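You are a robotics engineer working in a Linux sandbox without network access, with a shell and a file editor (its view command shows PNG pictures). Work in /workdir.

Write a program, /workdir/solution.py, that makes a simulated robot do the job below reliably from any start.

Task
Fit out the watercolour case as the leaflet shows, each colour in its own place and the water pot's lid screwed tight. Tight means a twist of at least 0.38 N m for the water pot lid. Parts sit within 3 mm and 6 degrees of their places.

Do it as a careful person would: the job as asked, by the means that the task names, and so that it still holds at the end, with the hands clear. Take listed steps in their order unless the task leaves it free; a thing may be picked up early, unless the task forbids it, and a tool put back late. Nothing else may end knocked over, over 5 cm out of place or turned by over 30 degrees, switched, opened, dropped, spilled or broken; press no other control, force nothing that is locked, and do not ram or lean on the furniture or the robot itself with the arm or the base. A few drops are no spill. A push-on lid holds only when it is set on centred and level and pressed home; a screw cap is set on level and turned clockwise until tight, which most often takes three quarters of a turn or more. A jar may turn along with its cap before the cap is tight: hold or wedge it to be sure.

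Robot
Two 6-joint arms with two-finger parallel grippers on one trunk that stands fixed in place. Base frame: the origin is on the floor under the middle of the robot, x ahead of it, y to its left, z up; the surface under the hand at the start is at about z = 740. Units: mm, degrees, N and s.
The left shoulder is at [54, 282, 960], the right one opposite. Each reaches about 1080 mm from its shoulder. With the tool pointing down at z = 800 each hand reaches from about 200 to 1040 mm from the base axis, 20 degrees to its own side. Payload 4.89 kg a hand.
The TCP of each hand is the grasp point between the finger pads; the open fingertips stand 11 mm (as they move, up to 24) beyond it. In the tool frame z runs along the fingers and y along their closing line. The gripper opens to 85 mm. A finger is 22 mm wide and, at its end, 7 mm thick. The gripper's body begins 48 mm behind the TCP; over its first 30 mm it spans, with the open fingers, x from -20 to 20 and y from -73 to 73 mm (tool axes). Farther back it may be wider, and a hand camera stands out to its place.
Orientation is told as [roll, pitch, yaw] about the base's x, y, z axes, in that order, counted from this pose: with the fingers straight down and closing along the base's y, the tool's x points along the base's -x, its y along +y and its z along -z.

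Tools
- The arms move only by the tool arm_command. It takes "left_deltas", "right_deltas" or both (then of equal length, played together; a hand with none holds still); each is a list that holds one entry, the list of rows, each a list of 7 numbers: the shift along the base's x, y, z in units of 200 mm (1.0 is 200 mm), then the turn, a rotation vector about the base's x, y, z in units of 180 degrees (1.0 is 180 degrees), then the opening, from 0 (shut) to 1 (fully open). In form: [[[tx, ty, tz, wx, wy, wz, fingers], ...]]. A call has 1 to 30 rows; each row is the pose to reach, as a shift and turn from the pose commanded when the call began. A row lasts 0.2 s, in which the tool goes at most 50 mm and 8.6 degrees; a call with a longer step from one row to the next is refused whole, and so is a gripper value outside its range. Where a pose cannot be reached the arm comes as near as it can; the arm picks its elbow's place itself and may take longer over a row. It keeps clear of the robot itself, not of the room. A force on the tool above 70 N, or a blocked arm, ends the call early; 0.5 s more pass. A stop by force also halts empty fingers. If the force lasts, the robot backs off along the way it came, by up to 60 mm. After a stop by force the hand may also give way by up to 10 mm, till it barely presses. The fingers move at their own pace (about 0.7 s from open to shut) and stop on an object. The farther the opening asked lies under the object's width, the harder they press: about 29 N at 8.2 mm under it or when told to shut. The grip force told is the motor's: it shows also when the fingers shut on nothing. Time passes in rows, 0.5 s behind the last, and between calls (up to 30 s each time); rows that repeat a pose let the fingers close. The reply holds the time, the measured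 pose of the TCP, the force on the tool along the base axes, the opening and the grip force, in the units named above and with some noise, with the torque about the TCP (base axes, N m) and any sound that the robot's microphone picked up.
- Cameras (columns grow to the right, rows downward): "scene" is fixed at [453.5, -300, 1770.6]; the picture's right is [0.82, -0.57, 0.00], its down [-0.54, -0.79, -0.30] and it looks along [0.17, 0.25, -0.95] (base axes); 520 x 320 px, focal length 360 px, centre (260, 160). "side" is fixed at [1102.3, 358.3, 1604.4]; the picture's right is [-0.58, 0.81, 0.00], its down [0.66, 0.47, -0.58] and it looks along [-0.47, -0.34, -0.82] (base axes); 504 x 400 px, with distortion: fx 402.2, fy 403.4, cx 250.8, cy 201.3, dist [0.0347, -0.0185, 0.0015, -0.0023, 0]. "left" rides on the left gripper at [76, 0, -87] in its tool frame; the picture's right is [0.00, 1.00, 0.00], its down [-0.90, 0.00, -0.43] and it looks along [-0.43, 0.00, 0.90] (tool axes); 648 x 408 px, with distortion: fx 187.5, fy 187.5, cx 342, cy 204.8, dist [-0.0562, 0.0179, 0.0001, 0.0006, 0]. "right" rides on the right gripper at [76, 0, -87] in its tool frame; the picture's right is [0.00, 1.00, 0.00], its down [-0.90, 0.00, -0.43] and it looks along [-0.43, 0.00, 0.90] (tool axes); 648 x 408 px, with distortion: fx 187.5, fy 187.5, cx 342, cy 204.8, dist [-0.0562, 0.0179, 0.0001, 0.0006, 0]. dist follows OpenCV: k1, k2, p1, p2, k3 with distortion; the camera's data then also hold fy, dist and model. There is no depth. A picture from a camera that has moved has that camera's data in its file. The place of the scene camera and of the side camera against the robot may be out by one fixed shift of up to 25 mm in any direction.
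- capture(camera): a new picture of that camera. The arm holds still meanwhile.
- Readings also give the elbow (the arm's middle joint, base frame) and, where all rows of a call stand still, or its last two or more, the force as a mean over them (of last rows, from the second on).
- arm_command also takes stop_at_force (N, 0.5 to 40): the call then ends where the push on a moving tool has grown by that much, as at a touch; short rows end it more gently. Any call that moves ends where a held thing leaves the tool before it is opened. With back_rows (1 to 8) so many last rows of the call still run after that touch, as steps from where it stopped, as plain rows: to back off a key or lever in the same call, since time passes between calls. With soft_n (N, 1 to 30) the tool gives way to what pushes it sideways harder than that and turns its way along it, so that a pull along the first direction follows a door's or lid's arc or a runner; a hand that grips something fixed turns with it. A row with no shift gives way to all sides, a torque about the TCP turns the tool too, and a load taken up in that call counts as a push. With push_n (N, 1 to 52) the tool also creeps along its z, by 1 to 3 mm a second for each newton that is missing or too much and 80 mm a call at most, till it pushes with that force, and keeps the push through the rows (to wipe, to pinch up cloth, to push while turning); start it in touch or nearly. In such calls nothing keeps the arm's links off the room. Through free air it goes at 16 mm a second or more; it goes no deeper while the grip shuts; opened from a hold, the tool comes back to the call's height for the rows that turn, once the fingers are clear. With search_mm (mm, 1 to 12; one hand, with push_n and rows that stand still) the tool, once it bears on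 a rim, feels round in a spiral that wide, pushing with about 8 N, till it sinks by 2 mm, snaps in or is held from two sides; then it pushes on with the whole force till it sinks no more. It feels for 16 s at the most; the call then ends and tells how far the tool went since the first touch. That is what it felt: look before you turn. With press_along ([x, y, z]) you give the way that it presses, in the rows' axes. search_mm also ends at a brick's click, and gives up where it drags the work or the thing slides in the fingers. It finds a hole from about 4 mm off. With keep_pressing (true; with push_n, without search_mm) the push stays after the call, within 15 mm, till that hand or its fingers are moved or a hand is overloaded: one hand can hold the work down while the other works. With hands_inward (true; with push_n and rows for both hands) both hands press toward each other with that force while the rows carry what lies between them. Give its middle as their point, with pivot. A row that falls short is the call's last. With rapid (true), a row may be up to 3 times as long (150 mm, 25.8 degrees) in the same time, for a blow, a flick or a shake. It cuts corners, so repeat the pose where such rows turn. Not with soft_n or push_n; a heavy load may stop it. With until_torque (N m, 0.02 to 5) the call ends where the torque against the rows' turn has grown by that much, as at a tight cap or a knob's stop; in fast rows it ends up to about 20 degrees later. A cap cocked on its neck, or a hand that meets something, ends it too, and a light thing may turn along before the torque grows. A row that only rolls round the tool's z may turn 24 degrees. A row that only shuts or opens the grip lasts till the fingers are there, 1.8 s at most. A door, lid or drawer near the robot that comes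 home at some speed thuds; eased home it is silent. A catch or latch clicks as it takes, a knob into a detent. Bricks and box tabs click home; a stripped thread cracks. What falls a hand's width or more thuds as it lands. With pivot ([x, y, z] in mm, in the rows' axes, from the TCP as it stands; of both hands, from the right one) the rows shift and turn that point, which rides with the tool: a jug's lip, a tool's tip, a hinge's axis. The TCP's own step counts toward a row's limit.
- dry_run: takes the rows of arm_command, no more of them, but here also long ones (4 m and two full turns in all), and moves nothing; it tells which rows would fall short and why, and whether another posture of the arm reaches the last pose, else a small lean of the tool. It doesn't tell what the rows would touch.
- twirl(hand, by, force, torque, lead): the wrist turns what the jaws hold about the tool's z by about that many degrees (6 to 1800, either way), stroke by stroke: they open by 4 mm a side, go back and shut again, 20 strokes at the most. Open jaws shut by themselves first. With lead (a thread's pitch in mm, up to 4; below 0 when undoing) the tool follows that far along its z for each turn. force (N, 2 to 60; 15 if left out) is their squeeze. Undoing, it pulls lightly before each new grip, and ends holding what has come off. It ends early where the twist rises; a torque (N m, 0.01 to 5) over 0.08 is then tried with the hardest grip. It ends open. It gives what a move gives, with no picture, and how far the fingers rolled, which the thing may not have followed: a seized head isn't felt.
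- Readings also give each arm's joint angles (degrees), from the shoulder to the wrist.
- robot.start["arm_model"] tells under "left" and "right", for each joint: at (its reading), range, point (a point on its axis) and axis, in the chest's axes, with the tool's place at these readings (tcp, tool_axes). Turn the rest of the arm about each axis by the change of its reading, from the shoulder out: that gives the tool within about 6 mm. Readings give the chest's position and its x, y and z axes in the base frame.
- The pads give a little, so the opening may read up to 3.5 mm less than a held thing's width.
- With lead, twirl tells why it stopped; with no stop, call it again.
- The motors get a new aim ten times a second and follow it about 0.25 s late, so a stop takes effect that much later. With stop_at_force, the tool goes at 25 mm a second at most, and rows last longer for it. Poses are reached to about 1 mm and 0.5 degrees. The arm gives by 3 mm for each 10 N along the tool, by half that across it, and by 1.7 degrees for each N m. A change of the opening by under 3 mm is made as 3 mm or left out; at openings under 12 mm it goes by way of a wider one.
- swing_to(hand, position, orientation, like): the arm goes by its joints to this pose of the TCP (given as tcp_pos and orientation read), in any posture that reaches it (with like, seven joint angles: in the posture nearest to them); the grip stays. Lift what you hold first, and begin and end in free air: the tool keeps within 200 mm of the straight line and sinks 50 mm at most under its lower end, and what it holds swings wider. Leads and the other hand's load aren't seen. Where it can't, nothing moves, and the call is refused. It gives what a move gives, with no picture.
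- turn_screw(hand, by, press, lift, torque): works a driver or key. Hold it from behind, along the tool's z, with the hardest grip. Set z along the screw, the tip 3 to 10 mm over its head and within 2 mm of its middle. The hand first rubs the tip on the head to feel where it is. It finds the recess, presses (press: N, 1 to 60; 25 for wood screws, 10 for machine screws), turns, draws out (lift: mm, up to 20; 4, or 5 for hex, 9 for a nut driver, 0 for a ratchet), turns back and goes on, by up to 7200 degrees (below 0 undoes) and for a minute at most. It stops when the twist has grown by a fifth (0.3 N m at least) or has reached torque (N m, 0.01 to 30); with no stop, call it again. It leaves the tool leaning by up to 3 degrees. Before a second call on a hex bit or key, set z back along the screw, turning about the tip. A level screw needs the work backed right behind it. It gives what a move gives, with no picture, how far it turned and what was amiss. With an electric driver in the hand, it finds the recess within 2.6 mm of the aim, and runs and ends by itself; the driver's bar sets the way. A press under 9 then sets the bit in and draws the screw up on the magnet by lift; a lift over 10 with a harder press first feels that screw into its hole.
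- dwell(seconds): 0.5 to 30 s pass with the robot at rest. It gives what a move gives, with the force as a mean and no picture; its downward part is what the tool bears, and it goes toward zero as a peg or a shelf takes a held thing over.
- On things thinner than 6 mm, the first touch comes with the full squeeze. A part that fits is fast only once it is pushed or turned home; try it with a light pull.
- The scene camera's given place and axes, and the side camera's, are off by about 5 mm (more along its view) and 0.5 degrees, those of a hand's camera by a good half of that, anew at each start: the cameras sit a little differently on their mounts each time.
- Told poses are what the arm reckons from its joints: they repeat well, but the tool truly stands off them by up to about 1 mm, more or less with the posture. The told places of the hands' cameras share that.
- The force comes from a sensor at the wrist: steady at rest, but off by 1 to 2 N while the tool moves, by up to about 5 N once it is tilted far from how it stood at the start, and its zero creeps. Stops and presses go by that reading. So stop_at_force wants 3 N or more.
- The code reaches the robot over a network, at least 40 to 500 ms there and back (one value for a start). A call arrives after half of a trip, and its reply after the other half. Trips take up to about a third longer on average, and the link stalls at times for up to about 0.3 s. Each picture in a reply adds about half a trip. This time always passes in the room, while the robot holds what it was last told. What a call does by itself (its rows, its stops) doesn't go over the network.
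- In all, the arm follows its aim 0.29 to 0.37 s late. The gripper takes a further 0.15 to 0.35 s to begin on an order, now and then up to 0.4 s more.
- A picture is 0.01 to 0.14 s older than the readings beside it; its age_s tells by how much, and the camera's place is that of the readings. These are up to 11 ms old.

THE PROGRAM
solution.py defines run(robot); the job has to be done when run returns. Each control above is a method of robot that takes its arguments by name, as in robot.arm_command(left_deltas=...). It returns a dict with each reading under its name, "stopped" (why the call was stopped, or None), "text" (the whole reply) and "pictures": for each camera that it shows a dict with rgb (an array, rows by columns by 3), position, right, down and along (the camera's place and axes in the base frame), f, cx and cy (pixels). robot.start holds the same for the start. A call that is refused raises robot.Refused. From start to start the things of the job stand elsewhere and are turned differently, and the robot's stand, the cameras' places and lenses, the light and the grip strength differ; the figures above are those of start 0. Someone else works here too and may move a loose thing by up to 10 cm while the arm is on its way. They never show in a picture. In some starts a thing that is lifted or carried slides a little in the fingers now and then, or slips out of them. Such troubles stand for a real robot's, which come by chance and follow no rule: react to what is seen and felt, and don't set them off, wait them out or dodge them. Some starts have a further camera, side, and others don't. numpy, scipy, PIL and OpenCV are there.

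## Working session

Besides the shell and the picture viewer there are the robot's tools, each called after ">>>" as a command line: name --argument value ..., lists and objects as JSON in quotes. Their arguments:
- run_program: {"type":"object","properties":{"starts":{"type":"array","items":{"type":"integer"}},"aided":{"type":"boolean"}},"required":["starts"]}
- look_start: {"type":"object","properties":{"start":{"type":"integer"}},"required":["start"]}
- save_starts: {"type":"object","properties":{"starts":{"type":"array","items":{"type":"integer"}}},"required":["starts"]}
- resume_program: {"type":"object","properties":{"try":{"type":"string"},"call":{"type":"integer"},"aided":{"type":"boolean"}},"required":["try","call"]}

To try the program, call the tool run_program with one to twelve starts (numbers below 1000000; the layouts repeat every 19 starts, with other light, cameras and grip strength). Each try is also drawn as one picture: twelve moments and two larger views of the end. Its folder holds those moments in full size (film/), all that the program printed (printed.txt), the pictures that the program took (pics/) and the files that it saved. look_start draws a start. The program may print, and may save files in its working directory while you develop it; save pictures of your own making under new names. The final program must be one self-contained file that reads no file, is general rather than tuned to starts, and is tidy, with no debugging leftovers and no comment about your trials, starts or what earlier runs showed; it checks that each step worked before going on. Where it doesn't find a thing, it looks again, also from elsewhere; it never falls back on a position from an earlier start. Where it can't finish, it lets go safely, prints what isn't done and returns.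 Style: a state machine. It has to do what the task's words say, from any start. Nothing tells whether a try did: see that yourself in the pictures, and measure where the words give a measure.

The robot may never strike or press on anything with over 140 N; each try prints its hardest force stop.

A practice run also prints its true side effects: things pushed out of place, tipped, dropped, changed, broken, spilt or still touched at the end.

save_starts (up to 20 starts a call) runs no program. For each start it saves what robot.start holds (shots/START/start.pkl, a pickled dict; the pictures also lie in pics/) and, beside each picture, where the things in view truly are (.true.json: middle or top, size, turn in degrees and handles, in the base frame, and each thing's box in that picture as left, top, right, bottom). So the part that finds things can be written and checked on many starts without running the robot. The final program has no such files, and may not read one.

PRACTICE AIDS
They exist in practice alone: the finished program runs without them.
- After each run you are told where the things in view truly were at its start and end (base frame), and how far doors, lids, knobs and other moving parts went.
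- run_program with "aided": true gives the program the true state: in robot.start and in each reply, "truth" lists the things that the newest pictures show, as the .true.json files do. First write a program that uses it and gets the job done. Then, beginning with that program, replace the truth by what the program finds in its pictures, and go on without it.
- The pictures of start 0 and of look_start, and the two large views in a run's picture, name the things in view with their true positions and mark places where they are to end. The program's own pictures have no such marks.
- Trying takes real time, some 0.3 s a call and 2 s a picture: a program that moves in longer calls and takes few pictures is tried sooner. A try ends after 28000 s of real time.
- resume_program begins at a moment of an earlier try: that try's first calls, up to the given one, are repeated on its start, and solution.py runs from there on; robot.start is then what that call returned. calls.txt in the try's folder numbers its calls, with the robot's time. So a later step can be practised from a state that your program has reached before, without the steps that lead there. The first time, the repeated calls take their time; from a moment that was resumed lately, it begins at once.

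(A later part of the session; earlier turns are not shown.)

```bash
cd /workdir; mkdir -p v; cat > show.py <<'E'
import sys,pickle,cv2,numpy as np
def ld(n): return pickle.load(open(f'shots/{n}/start.pkl','rb'))
if __name__=='__main__':
    n=sys.argv[1]; s=ld(n)
    for c,p in s['pictures'].items():
        cv2.imwrite(f'v/{n}_{c}.png',cv2.resize(p['rgb'][...,::-1],None,fx=2.5,fy=2.5,interpolation=cv2.INTER_CUBIC))
E
python3 show.py 0
python3 - <<'E'
import json,glob
for n in range(19):
    T={}
    for f in glob.glob(f'/workdir/shots/{n}/pics/*.true.json'):
        for t in json.load(open(f))['things']:
            T[(t['name'],tuple(t['centre']))]=t
    print('---',n,len(glob.glob(f'/workdir/shots/{n}/pics/*.png')))
    for k,t in sorted(T.items()):
        print('  ',t['name'],t['centre'],t['size'],t['yaw'],t['tilt'],t['foot_top_z'],{a:b for a,b in t.items() if a not in('name','centre','size','yaw','tilt','foot_top_z','box')} or '')
E
```

```text
--- 0 4
   beige paint pan [709.0, 355.0, 756.0] [19.0, 30.0, 14.0] -151.0 0 [749.0, 763.0] 
   black paint pan [820.0, 356.0, 756.0] [19.0, 30.0, 14.0] 68.0 0 [749.0, 763.0] 
   blue paint pan [714.0, 262.0, 756.0] [19.0, 30.0, 14.0] 160.0 0 [749.0, 763.0] 
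   brown paint pan [806.0, 309.0, 756.0] [19.0, 30.0, 14.0] 12.0 0 [749.0, 763.0] 
   china mixing dish [834.0, -445.0, 756.0] [52.0, 40.0, 15.0] -73.0 0 [749.0, 764.0] 
   green paint pan [583.0, 258.0, 753.0] [19.0, 30.0, 14.0] 105.0 27 [739.0, 767.0] 
   orange paint pan [789.0, 123.0, 756.0] [19.0, 30.0, 14.0] -166.0 0 [749.0, 763.0] 
   pan rail [630.0, -345.0, 753.0] [161.0, 37.0, 8.0] -90.0 0 [749.0, 757.0] 
   pan rail [700.0, -345.0, 753.0] [161.0, 37.0, 8.0] -90.0 0 [749.0, 757.0] 
   pink paint pan [591.0, 305.0, 756.0] [19.0, 30.0, 14.0] -35.0 0 [749.0, 763.0] 
   purple paint pan [649.0, 366.0, 756.0] [19.0, 30.0, 14.0] -180.0 0 [749.0, 763.0] 
   red paint pan [675.0, 196.0, 756.0] [19.0, 30.0, 14.0] -107.0 0 [749.0, 763.0] 
   teal paint pan [570.0, 194.0, 749.0] [19.0, 30.0, 14.0] 118.0 90 [740.0, 759.0] 
   watercolour case [765.0, -60.0, 760.0] [306.0, 184.0, 22.0] -90.0 0 [749.0, 771.0] 
   white paint pan [837.0, 186.0, 756.0] [19.0, 30.0, 14.0] 53.0 0 [749.0, 763.0] 
   yellow paint pan [666.0, 286.0, 756.0] [19.0, 30.0, 14.0] 30.0 0 [749.0, 763.0] 
--- 1 4
   beige paint pan [606.0, 86.0, 756.0] [19.0, 30.0, 14.0] 142.0 0 [749.0, 763.0] 
   black paint pan [673.0, 67.0, 756.0] [19.0, 30.0, 14.0] 116.0 0 [749.0, 763.0] 
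   blue paint pan [576.0, 315.0, 747.0] [19.0, 30.0, 14.0] -69.0 0 [740.0, 754.0] 
   brown paint pan [607.0, 164.0, 756.0] [19.0, 30.0, 14.0] -20.0 0 [749.0, 763.0] 
   china mixing dish [674.0, -588.0, 756.0] [52.0, 40.0, 15.0] -16.0 0 [749.0, 764.0] 
   green paint pan [756.0, 319.0, 747.0] [19.0, 30.0, 14.0] 78.0 0 [740.0, 754.0] 
   orange paint pan [521.0, 174.0, 749.0] [19.0, 30.0, 14.0] 11.0 90 [740.0, 759.0] 
   pan rail [580.0, -445.0, 753.0] [161.0, 37.0, 8.0] -90.0 0 [749.0, 757.0] 
   pan rail [650.0, -445.0, 753.0] [161.0, 37.0, 8.0] -90.0 0 [749.0, 757.0] 
   pink paint pan [564.0, -46.0, 756.0] [19.0, 30.0, 14.0] 3.0 0 [749.0, 763.0] 
   purple paint pan [690.0, 214.0, 756.0] [19.0, 30.0, 14.0] 161.0 0 [749.0, 763.0] 
   red paint pan [545.0, 30.0, 756.0] [19.0, 30.0, 14.0] -44.0 0 [749.0, 763.0] 
   teal paint pan [635.0, 305.0, 747.0] [19.0, 30.0, 14.0] -94.0 180 [740.0, 754.0] 
   watercolour case [715.0, -160.0, 760.0] [306.0, 184.0, 22.0] -90.0 0 [749.0, 771.0] 
   white paint pan [771.0, 43.0, 756.0] [19.0, 30.0, 14.0] 163.0 0 [749.0, 763.0] 
   yellow paint pan [716.0, 123.0, 756.0] [19.0, 30.0, 14.0] -72.0 0 [749.0, 763.0] 
--- 2 4
   beige paint pan [795.0, 398.0, 756.0] [19.0, 30.0, 14.0] -90.0 0 [749.0, 763.0] 
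   black paint pan [794.0, 185.0, 756.0] [19.0, 30.0, 14.0] 69.0 0 [749.0, 763.0] 
   blue paint pan [579.0, 126.0, 756.0] [19.0, 30.0, 14.0] 159.0 0 [749.0, 763.0] 
   brown paint pan [726.0, 243.0, 756.0] [19.0, 30.0, 14.0] 101.0 0 [749.0, 763.0] 
   china mixing dish [785.0, -433.0, 756.0] [52.0, 40.0, 15.0] 174.0 0 [749.0, 764.0] 
   green paint pan [639.0, 429.0, 752.0] [19.0, 30.0, 14.0] -177.0 26 [739.0, 765.0] 
   orange paint pan [690.0, 415.0, 756.0] [19.0, 30.0, 14.0] 35.0 0 [749.0, 763.0] 
   pan rail [587.0, -360.0, 753.0] [161.0, 37.0, 8.0] -83.0 0 [749.0, 757.0] 
   pan rail [650.0, -295.0, 753.0] [161.0, 37.0, 8.0] -90.0 0 [749.0, 757.0] 
   pink paint pan [608.0, 322.0, 756.0] [19.0, 30.0, 14.0] -84.0 0 [749.0, 763.0] 
   purple paint pan [762.0, 291.0, 756.0] [19.0, 30.0, 14.0] -97.0 0 [749.0, 763.0] 
   red paint pan [522.0, 268.0, 751.0] [19.0, 30.0, 14.0] -147.0 56 [739.0, 762.0] 
   teal paint pan [640.0, 205.0, 756.0] [19.0, 30.0, 14.0] 130.0 0 [749.0, 763.0] 
   watercolour case [715.0, -10.0, 760.0] [306.0, 184.0, 22.0] -90.0 0 [749.0, 771.0] 
   white paint pan [543.0, 397.0, 756.0] [19.0, 30.0, 14.0] -116.0 0 [749.0, 763.0] 
   yellow paint pan [718.0, 177.0, 756.0] [19.0, 30.0, 14.0] 119.0 0 [749.0, 763.0] 
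--- 3 4
   beige paint pan [522.0, 343.0, 751.0] [19.0, 30.0, 14.0] -33.0 56 [739.0, 762.0] 
   black paint pan [734.0, 294.0, 756.0] [19.0, 30.0, 14.0] -141.0 0 [749.0, 763.0] 
   blue paint pan [792.0, 249.0, 756.0] [19.0, 30.0, 14.0] 84.0 0 [749.0, 763.0] 
   brown paint pan [745.0, 479.0, 752.0] [19.0, 30.0, 14.0] 121.0 25 [739.0, 765.0] 
   china mixing dish [734.0, -394.0, 756.0] [52.0, 40.0, 15.0] 128.0 15 [740.0, 771.0] 
   green paint pan [792.0, 372.0, 756.0] [19.0, 30.0, 14.0] 171.0 0 [749.0, 763.0] 
   orange paint pan [714.0, 226.0, 756.0] [19.0, 30.0, 14.0] 18.0 0 [749.0, 763.0] 
   pan rail [650.0, -245.0, 753.0] [161.0, 37.0, 8.0] -90.0 0 [749.0, 757.0] 
   pan rail [769.0, -318.0, 753.0] [161.0, 37.0, 8.0] -5.0 0 [749.0, 757.0] 
   pink paint pan [693.0, 543.0, 747.0] [19.0, 30.0, 14.0] 124.0 0 [740.0, 754.0] 
   purple paint pan [792.0, 297.0, 756.0] [19.0, 30.0, 14.0] 131.0 0 [749.0, 763.0] 
   red paint pan [547.0, 187.0, 756.0] [19.0, 30.0, 14.0] 54.0 0 [749.0, 763.0] 
   teal paint pan [590.0, 385.0, 756.0] [19.0, 30.0, 14.0] -94.0 0 [749.0, 763.0] 
   watercolour case [715.0, 40.0, 760.0] [306.0, 184.0, 22.0] -90.0 0 [749.0, 771.0] 
   white paint pan [563.0, 455.0, 756.0] [19.0, 30.0, 14.0] -105.0 0 [749.0, 763.0] 
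   yellow paint pan [674.0, 359.0, 756.0] [19.0, 30.0, 14.0] -149.0 0 [749.0, 763.0] 
--- 4 4
   beige paint pan [759.0, 455.0, 747.0] [19.0, 30.0, 14.0] 67.0 0 [740.0, 754.0] 
   black paint pan [685.0, 299.0, 756.0] [19.0, 30.0, 14.0] -2.0 0 [749.0, 763.0] 
   blue paint pan [668.0, 174.0, 756.0] [19.0, 30.0, 14.0] -102.0 0 [749.0, 763.0] 
   brown paint pan [649.0, 237.0, 756.0] [19.0, 30.0, 14.0] -16.0 0 [749.0, 763.0] 
   china mixing dish [891.0, -422.0, 756.0] [52.0, 40.0, 15.0] 9.0 0 [749.0, 764.0] 
   green paint pan [822.0, 445.0, 747.0] [19.0, 30.0, 14.0] 78.0 0 [740.0, 754.0] 
   orange paint pan [799.0, 218.0, 756.0] [19.0, 30.0, 14.0] 79.0 0 [749.0, 763.0] 
   pan rail [669.0, -364.0, 753.0] [161.0, 37.0, 8.0] -111.0 0 [749.0, 757.0] 
   pan rail [750.0, -295.0, 753.0] [161.0, 37.0, 8.0] -90.0 0 [749.0, 757.0] 
   pink paint pan [703.0, 475.0, 747.0] [19.0, 30.0, 14.0] -4.0 0 [740.0, 754.0] 
   purple paint pan [727.0, 239.0, 756.0] [19.0, 30.0, 14.0] -117.0 0 [749.0, 763.0] 
   red paint pan [620.0, 106.0, 749.0] [19.0, 30.0, 14.0] -19.0 90 [740.0, 759.0] 
   teal paint pan [724.0, 333.0, 756.0] [19.0, 30.0, 14.0] 140.0 0 [749.0, 763.0] 
   watercolour case [815.0, -10.0, 760.0] [306.0, 184.0, 22.0] -90.0 0 [749.0, 771.0] 
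   white paint pan [720.0, 412.0, 756.0] [19.0, 30.0, 14.0] -85.0 0 [749.0, 763.0] 
   yellow paint pan [873.0, 264.0, 756.0] [19.0, 30.0, 14.0] 173.0 0 [749.0, 763.0] 
--- 5 4
   beige paint pan [740.0, 497.0, 747.0] [19.0, 30.0, 14.0] 74.0 0 [740.0, 754.0] 
   black paint pan [626.0, 444.0, 749.0] [19.0, 30.0, 14.0] -133.0 90 [740.0, 759.0] 
   blue paint pan [696.0, 266.0, 756.0] [19.0, 30.0, 14.0] 67.0 0 [749.0, 763.0] 
   brown paint pan [571.0, 475.0, 747.0] [19.0, 30.0, 14.0] 94.0 0 [740.0, 754.0] 
   china mixing dish [669.0, -434.0, 756.0] [52.0, 40.0, 15.0] 24.0 0 [749.0, 764.0] 
   green paint pan [532.0, 312.0, 753.0] [19.0, 30.0, 14.0] 43.0 26 [739.0, 766.0] 
   orange paint pan [732.0, 408.0, 756.0] [19.0, 30.0, 14.0] 140.0 0 [749.0, 763.0] 
   pan rail [580.0, -295.0, 753.0] [161.0, 37.0, 8.0] -90.0 0 [749.0, 757.0] 
   pan rail [650.0, -295.0, 753.0] [161.0, 37.0, 8.0] -90.0 0 [749.0, 757.0] 
   pink paint pan [593.0, 351.0, 756.0] [19.0, 30.0, 14.0] -55.0 0 [749.0, 763.0] 
   purple paint pan [702.0, 329.0, 756.0] [19.0, 30.0, 14.0] -47.0 0 [749.0, 763.0] 
   red paint pan [770.0, 252.0, 756.0] [19.0, 30.0, 14.0] -141.0 0 [749.0, 763.0] 
   teal paint pan [531.0, 94.0, 752.0] [19.0, 30.0, 14.0] -112.0 23 [739.0, 766.0] 
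   watercolour case [715.0, -10.0, 760.0] [306.0, 184.0, 22.0] -90.0 0 [749.0, 771.0] 
   white paint pan [521.0, 423.0, 749.0] [19.0, 30.0, 14.0] 50.0 90 [740.0, 759.0] 
   yellow paint pan [803.0, 366.0, 756.0] [19.0, 30.0, 14.0] -88.0 0 [749.0, 763.0] 
--- 6 4
   beige paint pan [715.0, 339.0, 756.0] [19.0, 30.0, 14.0] 79.0 0 [749.0, 763.0] 
   black paint pan [877.0, 427.0, 756.0] [19.0, 30.0, 14.0] 136.0 0 [749.0, 763.0] 
   blue paint pan [692.0, 176.0, 756.0] [19.0, 30.0, 14.0] -149.0 0 [749.0, 763.0] 
   brown paint pan [814.0, 283.0, 756.0] [19.0, 30.0, 14.0] -79.0 0 [749.0, 763.0] 
   china mixing dish [861.0, -372.0, 756.0] [52.0, 40.0, 15.0] -63.0 0 [749.0, 764.0] 
   green paint pan [903.0, 361.0, 756.0] [19.0, 30.0, 14.0] -177.0 0 [749.0, 763.0] 
   orange paint pan [881.0, 486.0, 749.0] [19.0, 30.0, 14.0] -15.0 90 [740.0, 759.0] 
   pan rail [680.0, -245.0, 753.0] [161.0, 37.0, 8.0] -90.0 0 [749.0, 757.0] 
   pan rail [760.0, -350.0, 753.0] [161.0, 37.0, 8.0] 69.0 0 [749.0, 757.0] 
   pink paint pan [641.0, 460.0, 756.0] [19.0, 30.0, 14.0] 59.0 0 [749.0, 763.0] 
   purple paint pan [629.0, 329.0, 752.0] [19.0, 30.0, 14.0] 38.0 23 [739.0, 765.0] 
   red paint pan [632.0, 156.0, 753.0] [19.0, 30.0, 14.0] -67.0 24 [739.0, 766.0] 
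   teal paint pan [816.0, 442.0, 756.0] [19.0, 30.0, 14.0] 136.0 0 [749.0, 763.0] 
   watercolour case [815.0, 40.0, 760.0] [306.0, 184.0, 22.0] -90.0 0 [749.0, 771.0] 
   white paint pan [827.0, 382.0, 756.0] [19.0, 30.0, 14.0] 87.0 0 [749.0, 763.0] 
   yellow paint pan [739.0, 523.0, 747.0] [19.0, 30.0, 14.0] -63.0 0 [740.0, 754.0] 
--- 7 4
   beige paint pan [728.0, 411.0, 756.0] [19.0, 30.0, 14.0] -81.0 0 [749.0, 763.0] 
   black paint pan [722.0, 318.0, 756.0] [19.0, 30.0, 14.0] -87.0 0 [749.0, 763.0] 
   blue paint pan [630.0, 274.0, 756.0] [19.0, 30.0, 14.0] -84.0 0 [749.0, 763.0] 
   brown paint pan [672.0, 462.0, 747.0] [19.0, 30.0, 14.0] 157.0 0 [740.0, 754.0] 
   china mixing dish [673.0, -409.0, 756.0] [52.0, 40.0, 15.0] -30.0 0 [749.0, 764.0] 
   green paint pan [553.0, 439.0, 747.0] [19.0, 30.0, 14.0] -176.0 0 [740.0, 754.0] 
   orange paint pan [663.0, 409.0, 756.0] [19.0, 30.0, 14.0] 30.0 0 [749.0, 763.0] 
   pan rail [530.0, -295.0, 753.0] [161.0, 37.0, 8.0] -90.0 0 [749.0, 757.0] 
   pan rail [600.0, -295.0, 753.0] [161.0, 37.0, 8.0] -90.0 0 [749.0, 757.0] 
   pink paint pan [500.0, 329.0, 756.0] [19.0, 30.0, 14.0] -80.0 0 [749.0, 763.0] 
   purple paint pan [616.0, 425.0, 754.0] [19.0, 30.0, 14.0] -129.0 33 [739.0, 768.0] 
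   red paint pan [561.0, 229.0, 756.0] [19.0, 30.0, 14.0] 69.0 0 [749.0, 763.0] 
   teal paint pan [485.0, 285.0, 754.0] [19.0, 30.0, 14.0] -120.0 30 [739.0, 769.0] 
   watercolour case [665.0, -10.0, 760.0] [306.0, 184.0, 22.0] -90.0 0 [749.0, 771.0] 
   white paint pan [769.0, 186.0, 756.0] [19.0, 30.0, 14.0] -101.0 0 [749.0, 763.0] 
   yellow paint pan [561.0, 343.0, 756.0] [19.0, 30.0, 14.0] 6.0 0 [749.0, 763.0] 
--- 8 4
   beige paint pan [643.0, 488.0, 747.0] [19.0, 30.0, 14.0] 81.0 0 [740.0, 754.0] 
   black paint pan [890.0, 433.0, 756.0] [19.0, 30.0, 14.0] -13.0 0 [749.0, 763.0] 
   blue paint pan [799.0, 329.0, 756.0] [19.0, 30.0, 14.0] 176.0 0 [749.0, 763.0] 
   brown paint pan [628.0, 319.0, 747.0] [19.0, 30.0, 14.0] 0.0 0 [740.0, 754.0] 
   china mixing dish [831.0, -351.0, 756.0] [52.0, 40.0, 15.0] 100.0 0 [749.0, 764.0] 
   green paint pan [647.0, 271.0, 756.0] [19.0, 30.0, 14.0] 167.0 0 [749.0, 763.0] 
   orange paint pan [897.0, 227.0, 756.0] [19.0, 30.0, 14.0] 104.0 0 [749.0, 763.0] 
   pan rail [689.0, -296.0, 753.0] [161.0, 37.0, 8.0] -96.0 0 [749.0, 757.0] 
   pan rail [750.0, -245.0, 753.0] [161.0, 37.0, 8.0] -90.0 0 [749.0, 757.0] 
   pink paint pan [753.0, 348.0, 756.0] [19.0, 30.0, 14.0] -176.0 0 [749.0, 763.0] 
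   purple paint pan [866.0, 372.0, 756.0] [19.0, 30.0, 14.0] -109.0 0 [749.0, 763.0] 
   red paint pan [728.0, 279.0, 756.0] [19.0, 30.0, 14.0] -137.0 0 [749.0, 763.0] 
   teal paint pan [837.0, 476.0, 754.0] [19.0, 30.0, 14.0] -45.0 30 [739.0, 768.0] 
   watercolour case [815.0, 40.0, 760.0] [306.0, 184.0, 22.0] -90.0 0 [749.0, 771.0] 
   white paint pan [645.0, 433.0, 756.0] [19.0, 30.0, 14.0] 141.0 0 [749.0, 763.0] 
   yellow paint pan [679.0, 158.0, 756.0] [19.0, 30.0, 14.0] -103.0 0 [749.0, 763.0] 
--- 9 4
   beige paint pan [701.0, 156.0, 756.0] [19.0, 30.0, 14.0] -125.0 0 [749.0, 763.0] 
   black paint pan [519.0, 203.0, 749.0] [19.0, 30.0, 14.0] -94.0 90 [740.0, 759.0] 
   blue paint pan [564.0, -20.0, 756.0] [19.0, 30.0, 14.0] -173.0 0 [749.0, 763.0] 
   brown paint pan [559.0, 264.0, 756.0] [19.0, 30.0, 14.0] -137.0 0 [749.0, 763.0] 
   china mixing dish [782.0, -423.0, 756.0] [52.0, 40.0, 15.0] 121.0 0 [749.0, 764.0] 
   green paint pan [595.0, 157.0, 756.0] [19.0, 30.0, 14.0] -168.0 0 [749.0, 763.0] 
   orange paint pan [738.0, 343.0, 747.0] [19.0, 30.0, 14.0] 170.0 0 [740.0, 754.0] 
   pan rail [580.0, -445.0, 753.0] [161.0, 37.0, 8.0] -90.0 0 [749.0, 757.0] 
   pan rail [650.0, -445.0, 753.0] [161.0, 37.0, 8.0] -90.0 0 [749.0, 757.0] 
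   pink paint pan [523.0, 137.0, 749.0] [19.0, 30.0, 14.0] 36.0 90 [740.0, 759.0] 
   purple paint pan [734.0, 63.0, 756.0] [19.0, 30.0, 14.0] 133.0 0 [749.0, 763.0] 
   red paint pan [571.0, 54.0, 756.0] [19.0, 30.0, 14.0] 5.0 0 [749.0, 763.0] 
   teal paint pan [739.0, 209.0, 756.0] [19.0, 30.0, 14.0] 30.0 0 [749.0, 763.0] 
   watercolour case [715.0, -160.0, 760.0] [306.0, 184.0, 22.0] -90.0 0 [749.0, 771.0] 
   white paint pan [772.0, 132.0, 756.0] [19.0, 30.0, 14.0] 115.0 0 [749.0, 763.0] 
   yellow paint pan [625.0, 41.0, 756.0] [19.0, 30.0, 14.0] 71.0 0 [749.0, 763.0] 
--- 10 4
   beige paint pan [601.0, 273.0, 756.0] [19.0, 30.0, 14.0] -161.0 0 [749.0, 763.0] 
   black paint pan [513.0, 197.0, 756.0] [19.0, 30.0, 14.0] -79.0 0 [749.0, 763.0] 
   blue paint pan [514.0, 437.0, 756.0] [19.0, 30.0, 14.0] -167.0 0 [749.0, 763.0] 
   brown paint pan [724.0, 462.0, 756.0] [19.0, 30.0, 14.0] 33.0 0 [749.0, 763.0] 
   china mixing dish [728.0, -377.0, 756.0] [52.0, 40.0, 15.0] -120.0 0 [749.0, 764.0] 
   green paint pan [579.0, 340.0, 756.0] [19.0, 30.0, 14.0] -12.0 0 [749.0, 763.0] 
   orange paint pan [591.0, 516.0, 747.0] [19.0, 30.0, 14.0] -18.0 0 [740.0, 754.0] 
   pan rail [499.0, -294.0, 753.0] [161.0, 37.0, 8.0] -101.0 0 [749.0, 757.0] 
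   pan rail [606.0, -349.0, 753.0] [161.0, 37.0, 8.0] 75.0 0 [749.0, 757.0] 
   pink paint pan [493.0, 386.0, 756.0] [19.0, 30.0, 14.0] 163.0 0 [749.0, 763.0] 
   purple paint pan [745.0, 545.0, 747.0] [19.0, 30.0, 14.0] -87.0 0 [740.0, 754.0] 
   red paint pan [642.0, 344.0, 756.0] [19.0, 30.0, 14.0] 117.0 0 [749.0, 763.0] 
   teal paint pan [690.0, 515.0, 747.0] [19.0, 30.0, 14.0] -84.0 0 [740.0, 754.0] 
   watercolour case [665.0, 40.0, 760.0] [306.0, 184.0, 22.0] -90.0 0 [749.0, 771.0] 
   white paint pan [563.0, 464.0, 756.0] [19.0, 30.0, 14.0] 34.0 0 [749.0, 763.0] 
   yellow paint pan [651.0, 393.0, 756.0] [19.0, 30.0, 14.0] 106.0 0 [749.0, 763.0] 
--- 11 4
   beige paint pan [687.0, 541.0, 747.0] [19.0, 30.0, 14.0] 48.0 0 [740.0, 754.0] 
   black paint pan [713.0, 296.0, 756.0] [19.0, 30.0, 14.0] 97.0 0 [749.0, 763.0] 
   blue paint pan [622.0, 541.0, 747.0] [19.0, 30.0, 14.0] -95.0 0 [740.0, 754.0] 
   brown paint pan [785.0, 437.0, 756.0] [19.0, 30.0, 14.0] 124.0 0 [749.0, 763.0] 
   china mixing dish [752.0, -360.0, 756.0] [52.0, 40.0, 15.0] -94.0 0 [749.0, 764.0] 
   green paint pan [576.0, 256.0, 756.0] [19.0, 30.0, 14.0] 98.0 0 [749.0, 763.0] 
   orange paint pan [529.0, 423.0, 752.0] [19.0, 30.0, 14.0] 109.0 21 [739.0, 765.0] 
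   pan rail [578.0, -314.0, 753.0] [161.0, 37.0, 8.0] 80.0 0 [749.0, 757.0] 
   pan rail [650.0, -245.0, 753.0] [161.0, 37.0, 8.0] -90.0 0 [749.0, 757.0] 
   pink paint pan [712.0, 426.0, 756.0] [19.0, 30.0, 14.0] -132.0 0 [749.0, 763.0] 
   purple paint pan [667.0, 292.0, 756.0] [19.0, 30.0, 14.0] 160.0 0 [749.0, 763.0] 
   red paint pan [799.0, 508.0, 747.0] [19.0, 30.0, 14.0] -169.0 0 [740.0, 754.0] 
   teal paint pan [568.0, 164.0, 756.0] [19.0, 30.0, 14.0] 45.0 0 [749.0, 763.0] 
   watercolour case [715.0, 40.0, 760.0] [306.0, 184.0, 22.0] -90.0 0 [749.0, 771.0] 
   white paint pan [749.0, 248.0, 756.0] [19.0, 30.0, 14.0] 116.0 0 [749.0, 763.0] 
   yellow paint pan [562.0, 210.0, 756.0] [19.0, 30.0, 14.0] 115.0 0 [749.0, 763.0] 
--- 12 4
   beige paint pan [555.0, 207.0, 756.0] [19.0, 30.0, 14.0] 177.0 0 [749.0, 763.0] 
   black paint pan [483.0, 389.0, 747.0] [19.0, 30.0, 14.0] -48.0 0 [740.0, 754.0] 
   blue paint pan [740.0, 381.0, 747.0] [19.0, 30.0, 14.0] 89.0 0 [740.0, 754.0] 
   brown paint pan [651.0, 116.0, 756.0] [19.0, 30.0, 14.0] 91.0 0 [749.0, 763.0] 
   china mixing dish [662.0, -471.0, 756.0] [52.0, 40.0, 15.0] -177.0 0 [749.0, 764.0] 
   green paint pan [743.0, 324.0, 756.0] [19.0, 30.0, 14.0] 94.0 0 [749.0, 763.0] 
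   orange paint pan [538.0, 314.0, 756.0] [19.0, 30.0, 14.0] -64.0 0 [749.0, 763.0] 
   pan rail [530.0, -345.0, 753.0] [161.0, 37.0, 8.0] -90.0 0 [749.0, 757.0] 
   pan rail [599.0, -322.0, 753.0] [161.0, 37.0, 8.0] 103.0 0 [749.0, 757.0] 
   pink paint pan [643.0, 386.0, 751.0] [19.0, 30.0, 14.0] 164.0 19 [739.0, 763.0] 
   purple paint pan [481.0, 34.0, 752.0] [19.0, 30.0, 14.0] 53.0 23 [739.0, 766.0] 
   red paint pan [587.0, 139.0, 756.0] [19.0, 30.0, 14.0] 56.0 0 [749.0, 763.0] 
   teal paint pan [710.0, 271.0, 756.0] [19.0, 30.0, 14.0] 32.0 0 [749.0, 763.0] 
   watercolour case [665.0, -60.0, 760.0] [306.0, 184.0, 22.0] -90.0 0 [749.0, 771.0] 
   white paint pan [668.0, 164.0, 756.0] [19.0, 30.0, 14.0] -1.0 0 [749.0, 763.0] 
   yellow paint pan [475.0, 268.0, 747.0] [19.0, 30.0, 14.0] 23.0 0 [740.0, 754.0] 
--- 13 4
   beige paint pan [890.0, 21.0, 756.0] [19.0, 30.0, 14.0] -111.0 0 [749.0, 763.0] 
   black paint pan [895.0, 148.0, 756.0] [19.0, 30.0, 14.0] 126.0 0 [749.0, 763.0] 
   blue paint pan [799.0, 290.0, 747.0] [19.0, 30.0, 14.0] 107.0 0 [740.0, 754.0] 
   brown paint pan [825.0, 103.0, 756.0] [19.0, 30.0, 14.0] -52.0 0 [749.0, 763.0] 
   china mixing dish [874.0, -517.0, 756.0] [52.0, 40.0, 15.0] -177.0 0 [749.0, 764.0] 
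   green paint pan [842.0, 161.0, 756.0] [19.0, 30.0, 14.0] 15.0 0 [749.0, 763.0] 
   orange paint pan [765.0, 180.0, 756.0] [19.0, 30.0, 14.0] -74.0 0 [749.0, 763.0] 
   pan rail [706.0, -447.0, 753.0] [161.0, 37.0, 8.0] 82.0 0 [749.0, 757.0] 
   pan rail [715.0, -581.0, 753.0] [161.0, 37.0, 8.0] 13.0 0 [749.0, 757.0] 
   pink paint pan [666.0, 47.0, 756.0] [19.0, 30.0, 14.0] -76.0 0 [749.0, 763.0] 
   purple paint pan [669.0, 261.0, 756.0] [19.0, 30.0, 14.0] -22.0 0 [749.0, 763.0] 
   red paint pan [823.0, 24.0, 756.0] [19.0, 30.0, 14.0] 171.0 0 [749.0, 763.0] 
   teal paint pan [731.0, 33.0, 756.0] [19.0, 30.0, 14.0] 51.0 0 [749.0, 763.0] 
   watercolour case [815.0, -160.0, 760.0] [306.0, 184.0, 22.0] -90.0 0 [749.0, 771.0] 
   white paint pan [850.0, 315.0, 747.0] [19.0, 30.0, 14.0] 133.0 0 [740.0, 754.0] 
   yellow paint pan [651.0, -22.0, 756.0] [19.0, 30.0, 14.0] 168.0 0 [749.0, 763.0] 
--- 14 4
   beige paint pan [819.0, 291.0, 756.0] [19.0, 30.0, 14.0] 118.0 0 [749.0, 763.0] 
   black paint pan [626.0, 240.0, 751.0] [19.0, 30.0, 14.0] 102.0 21 [740.0, 763.0] 
   blue paint pan [810.0, 237.0, 756.0] [19.0, 30.0, 14.0] 21.0 0 [749.0, 763.0] 
   brown paint pan [724.0, 410.0, 756.0] [19.0, 30.0, 14.0] -147.0 0 [749.0, 763.0] 
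   china mixing dish [894.0, -399.0, 756.0] [52.0, 40.0, 15.0] -1.0 0 [749.0, 764.0] 
   green paint pan [676.0, 142.0, 756.0] [19.0, 30.0, 14.0] 139.0 0 [749.0, 763.0] 
   orange paint pan [787.0, 384.0, 756.0] [19.0, 30.0, 14.0] 100.0 0 [749.0, 763.0] 
   pan rail [679.0, -354.0, 753.0] [161.0, 37.0, 8.0] -94.0 0 [749.0, 757.0] 
   pan rail [750.0, -295.0, 753.0] [161.0, 37.0, 8.0] -90.0 0 [749.0, 757.0] 
   pink paint pan [767.0, 496.0, 747.0] [19.0, 30.0, 14.0] 124.0 0 [740.0, 754.0] 
   purple paint pan [865.0, 377.0, 756.0] [19.0, 30.0, 14.0] 42.0 0 [749.0, 763.0] 
   red paint pan [613.0, 339.0, 747.0] [19.0, 30.0, 14.0] 11.0 180 [740.0, 754.0] 
   teal paint pan [818.0, 440.0, 747.0] [19.0, 30.0, 14.0] 147.0 0 [740.0, 754.0] 
   watercolour case [815.0, -10.0, 760.0] [306.0, 184.0, 22.0] -90.0 0 [749.0, 771.0] 
   white paint pan [723.0, 201.0, 756.0] [19.0, 30.0, 14.0] -77.0 0 [749.0, 763.0] 
   yellow paint pan [687.0, 313.0, 756.0] [19.0, 30.0, 14.0] -147.0 0 [749.0, 763.0] 
--- 15 4
   beige paint pan [571.0, 358.0, 756.0] [19.0, 30.0, 14.0] 0.0 0 [749.0, 763.0] 
   black paint pan [587.0, 168.0, 756.0] [19.0, 30.0, 14.0] 100.0 0 [749.0, 763.0] 
   blue paint pan [677.0, 262.0, 756.0] [19.0, 30.0, 14.0] -129.0 0 [749.0, 763.0] 
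   brown paint pan [692.0, 187.0, 756.0] [19.0, 30.0, 14.0] -71.0 0 [749.0, 763.0] 
   china mixing dish [731.0, -425.0, 756.0] [52.0, 40.0, 15.0] 127.0 0 [749.0, 764.0] 
   green paint pan [494.0, 388.0, 747.0] [19.0, 30.0, 14.0] -65.0 0 [740.0, 754.0] 
   orange paint pan [721.0, 362.0, 756.0] [19.0, 30.0, 14.0] 120.0 0 [749.0, 763.0] 
   pan rail [530.0, -345.0, 753.0] [161.0, 37.0, 8.0] -90.0 0 [749.0, 757.0] 
   pan rail [600.0, -345.0, 753.0] [161.0, 37.0, 8.0] -90.0 0 [749.0, 757.0] 
   pink paint pan [507.0, 249.0, 756.0] [19.0, 30.0, 14.0] -104.0 0 [749.0, 763.0] 
   purple paint pan [530.0, 334.0, 756.0] [19.0, 30.0, 14.0] 135.0 0 [749.0, 763.0] 
   red paint pan [734.0, 324.0, 756.0] [19.0, 30.0, 14.0] 88.0 0 [749.0, 763.0] 
   teal paint pan [504.0, 102.0, 756.0] [19.0, 30.0, 14.0] -15.0 0 [749.0, 763.0] 
   watercolour case [665.0, -60.0, 760.0] [306.0, 184.0, 22.0] -90.0 0 [749.0, 771.0] 
   white paint pan [673.0, 336.0, 756.0] [19.0, 30.0, 14.0] 155.0 0 [749.0, 763.0] 
   yellow paint pan [483.0, 187.0, 753.0] [19.0, 30.0, 14.0] 140.0 27 [739.0, 766.0] 
--- 16 4
   beige paint pan [692.0, 62.0, 756.0] [19.0, 30.0, 14.0] -40.0 0 [749.0, 763.0] 
   black paint pan [814.0, 398.0, 747.0] [19.0, 30.0, 14.0] -24.0 0 [740.0, 754.0] 
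   blue paint pan [628.0, 69.0, 752.0] [19.0, 30.0, 14.0] -95.0 22 [740.0, 764.0] 
   brown paint pan [807.0, 76.0, 756.0] [19.0, 30.0, 14.0] -31.0 0 [749.0, 763.0] 
   china mixing dish [882.0, -470.0, 756.0] [52.0, 40.0, 15.0] 65.0 0 [749.0, 764.0] 
   green paint pan [740.0, 135.0, 756.0] [19.0, 30.0, 14.0] 127.0 0 [749.0, 763.0] 
   orange paint pan [845.0, 317.0, 756.0] [19.0, 30.0, 14.0] -129.0 0 [749.0, 763.0] 
   pan rail [680.0, -395.0, 753.0] [161.0, 37.0, 8.0] -90.0 0 [749.0, 757.0] 
   pan rail [750.0, -395.0, 753.0] [161.0, 37.0, 8.0] -90.0 0 [749.0, 757.0] 
   pink paint pan [802.0, 220.0, 756.0] [19.0, 30.0, 14.0] 108.0 0 [749.0, 763.0] 
   purple paint pan [644.0, 310.0, 756.0] [19.0, 30.0, 14.0] 12.0 0 [749.0, 763.0] 
   red paint pan [678.0, 158.0, 756.0] [19.0, 30.0, 14.0] -32.0 0 [749.0, 763.0] 
   teal paint pan [645.0, 208.0, 756.0] [19.0, 30.0, 14.0] 134.0 0 [749.0, 763.0] 
   watercolour case [815.0, -110.0, 760.0] [306.0, 184.0, 22.0] -90.0 0 [749.0, 771.0] 
   white paint pan [914.0, 80.0, 756.0] [19.0, 30.0, 14.0] 12.0 0 [749.0, 763.0] 
   yellow paint pan [696.0, 254.0, 756.0] [19.0, 30.0, 14.0] 61.0 0 [749.0, 763.0] 
--- 17 4
   beige paint pan [742.0, 377.0, 756.0] [19.0, 30.0, 14.0] 0.0 0 [749.0, 763.0] 
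   black paint pan [619.0, 319.0, 756.0] [19.0, 30.0, 14.0] -15.0 0 [749.0, 763.0] 
   blue paint pan [647.0, 484.0, 747.0] [19.0, 30.0, 14.0] -46.0 0 [740.0, 754.0] 
   brown paint pan [574.0, 261.0, 756.0] [19.0, 30.0, 14.0] 113.0 0 [749.0, 763.0] 
   china mixing dish [774.0, -439.0, 756.0] [52.0, 40.0, 15.0] -26.0 0 [749.0, 764.0] 
   green paint pan [742.0, 179.0, 756.0] [19.0, 30.0, 14.0] -39.0 0 [749.0, 763.0] 
   orange paint pan [792.0, 356.0, 756.0] [19.0, 30.0, 14.0] -87.0 0 [749.0, 763.0] 
   pan rail [580.0, -295.0, 753.0] [161.0, 37.0, 8.0] -90.0 0 [749.0, 757.0] 
   pan rail [650.0, -295.0, 753.0] [161.0, 37.0, 8.0] -90.0 0 [749.0, 757.0] 
   pink paint pan [672.0, 413.0, 756.0] [19.0, 30.0, 14.0] -124.0 0 [749.0, 763.0] 
   purple paint pan [786.0, 408.0, 756.0] [19.0, 30.0, 14.0] 98.0 0 [749.0, 763.0] 
   red paint pan [625.0, 253.0, 756.0] [19.0, 30.0, 14.0] -54.0 0 [749.0, 763.0] 
   teal paint pan [731.0, 262.0, 756.0] [19.0, 30.0, 14.0] -150.0 0 [749.0, 763.0] 
   watercolour case [715.0, -10.0, 760.0] [306.0, 184.0, 22.0] -90.0 0 [749.0, 771.0] 
   white paint pan [520.0, 289.0, 747.0] [19.0, 30.0, 14.0] 178.0 0 [740.0, 754.0] 
   yellow paint pan [618.0, 405.0, 756.0] [19.0, 30.0, 14.0] -127.0 0 [749.0, 763.0] 
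--- 18 4
   beige paint pan [547.0, 375.0, 756.0] [19.0, 30.0, 14.0] -46.0 0 [749.0, 763.0] 
   black paint pan [682.0, 460.0, 756.0] [19.0, 30.0, 14.0] 128.0 0 [749.0, 763.0] 
   blue paint pan [615.0, 490.0, 747.0] [19.0, 30.0, 14.0] 83.0 0 [740.0, 754.0] 
   brown paint pan [548.0, 222.0, 756.0] [19.0, 30.0, 14.0] -10.0 0 [749.0, 763.0] 
   china mixing dish [756.0, -281.0, 756.0] [52.0, 40.0, 15.0] -166.0 0 [749.0, 764.0] 
   green paint pan [527.0, 483.0, 747.0] [19.0, 30.0, 14.0] -36.0 0 [740.0, 754.0] 
   orange paint pan [733.0, 387.0, 756.0] [19.0, 30.0, 14.0] -27.0 0 [749.0, 763.0] 
   pan rail [580.0, -245.0, 753.0] [161.0, 37.0, 8.0] -90.0 0 [749.0, 757.0] 
   pan rail [650.0, -245.0, 753.0] [161.0, 37.0, 8.0] -90.0 0 [749.0, 757.0] 
   pink paint pan [670.0, 524.0, 747.0] [19.0, 30.0, 14.0] 51.0 0 [740.0, 754.0] 
   purple paint pan [795.0, 383.0, 756.0] [19.0, 30.0, 14.0] -76.0 0 [749.0, 763.0] 
   red paint pan [777.0, 255.0, 756.0] [19.0, 30.0, 14.0] -66.0 0 [749.0, 763.0] 
   teal paint pan [770.0, 537.0, 747.0] [19.0, 30.0, 14.0] -160.0 0 [740.0, 754.0] 
   watercolour case [715.0, 40.0, 760.0] [306.0, 184.0, 22.0] -90.0 0 [749.0, 771.0] 
   white paint pan [736.0, 337.0, 756.0] [19.0, 30.0, 14.0] -87.0 0 [749.0, 763.0] 
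   yellow paint pan [614.0, 281.0, 756.0] [19.0, 30.0, 14.0] -125.0 0 [749.0, 763.0] 
```

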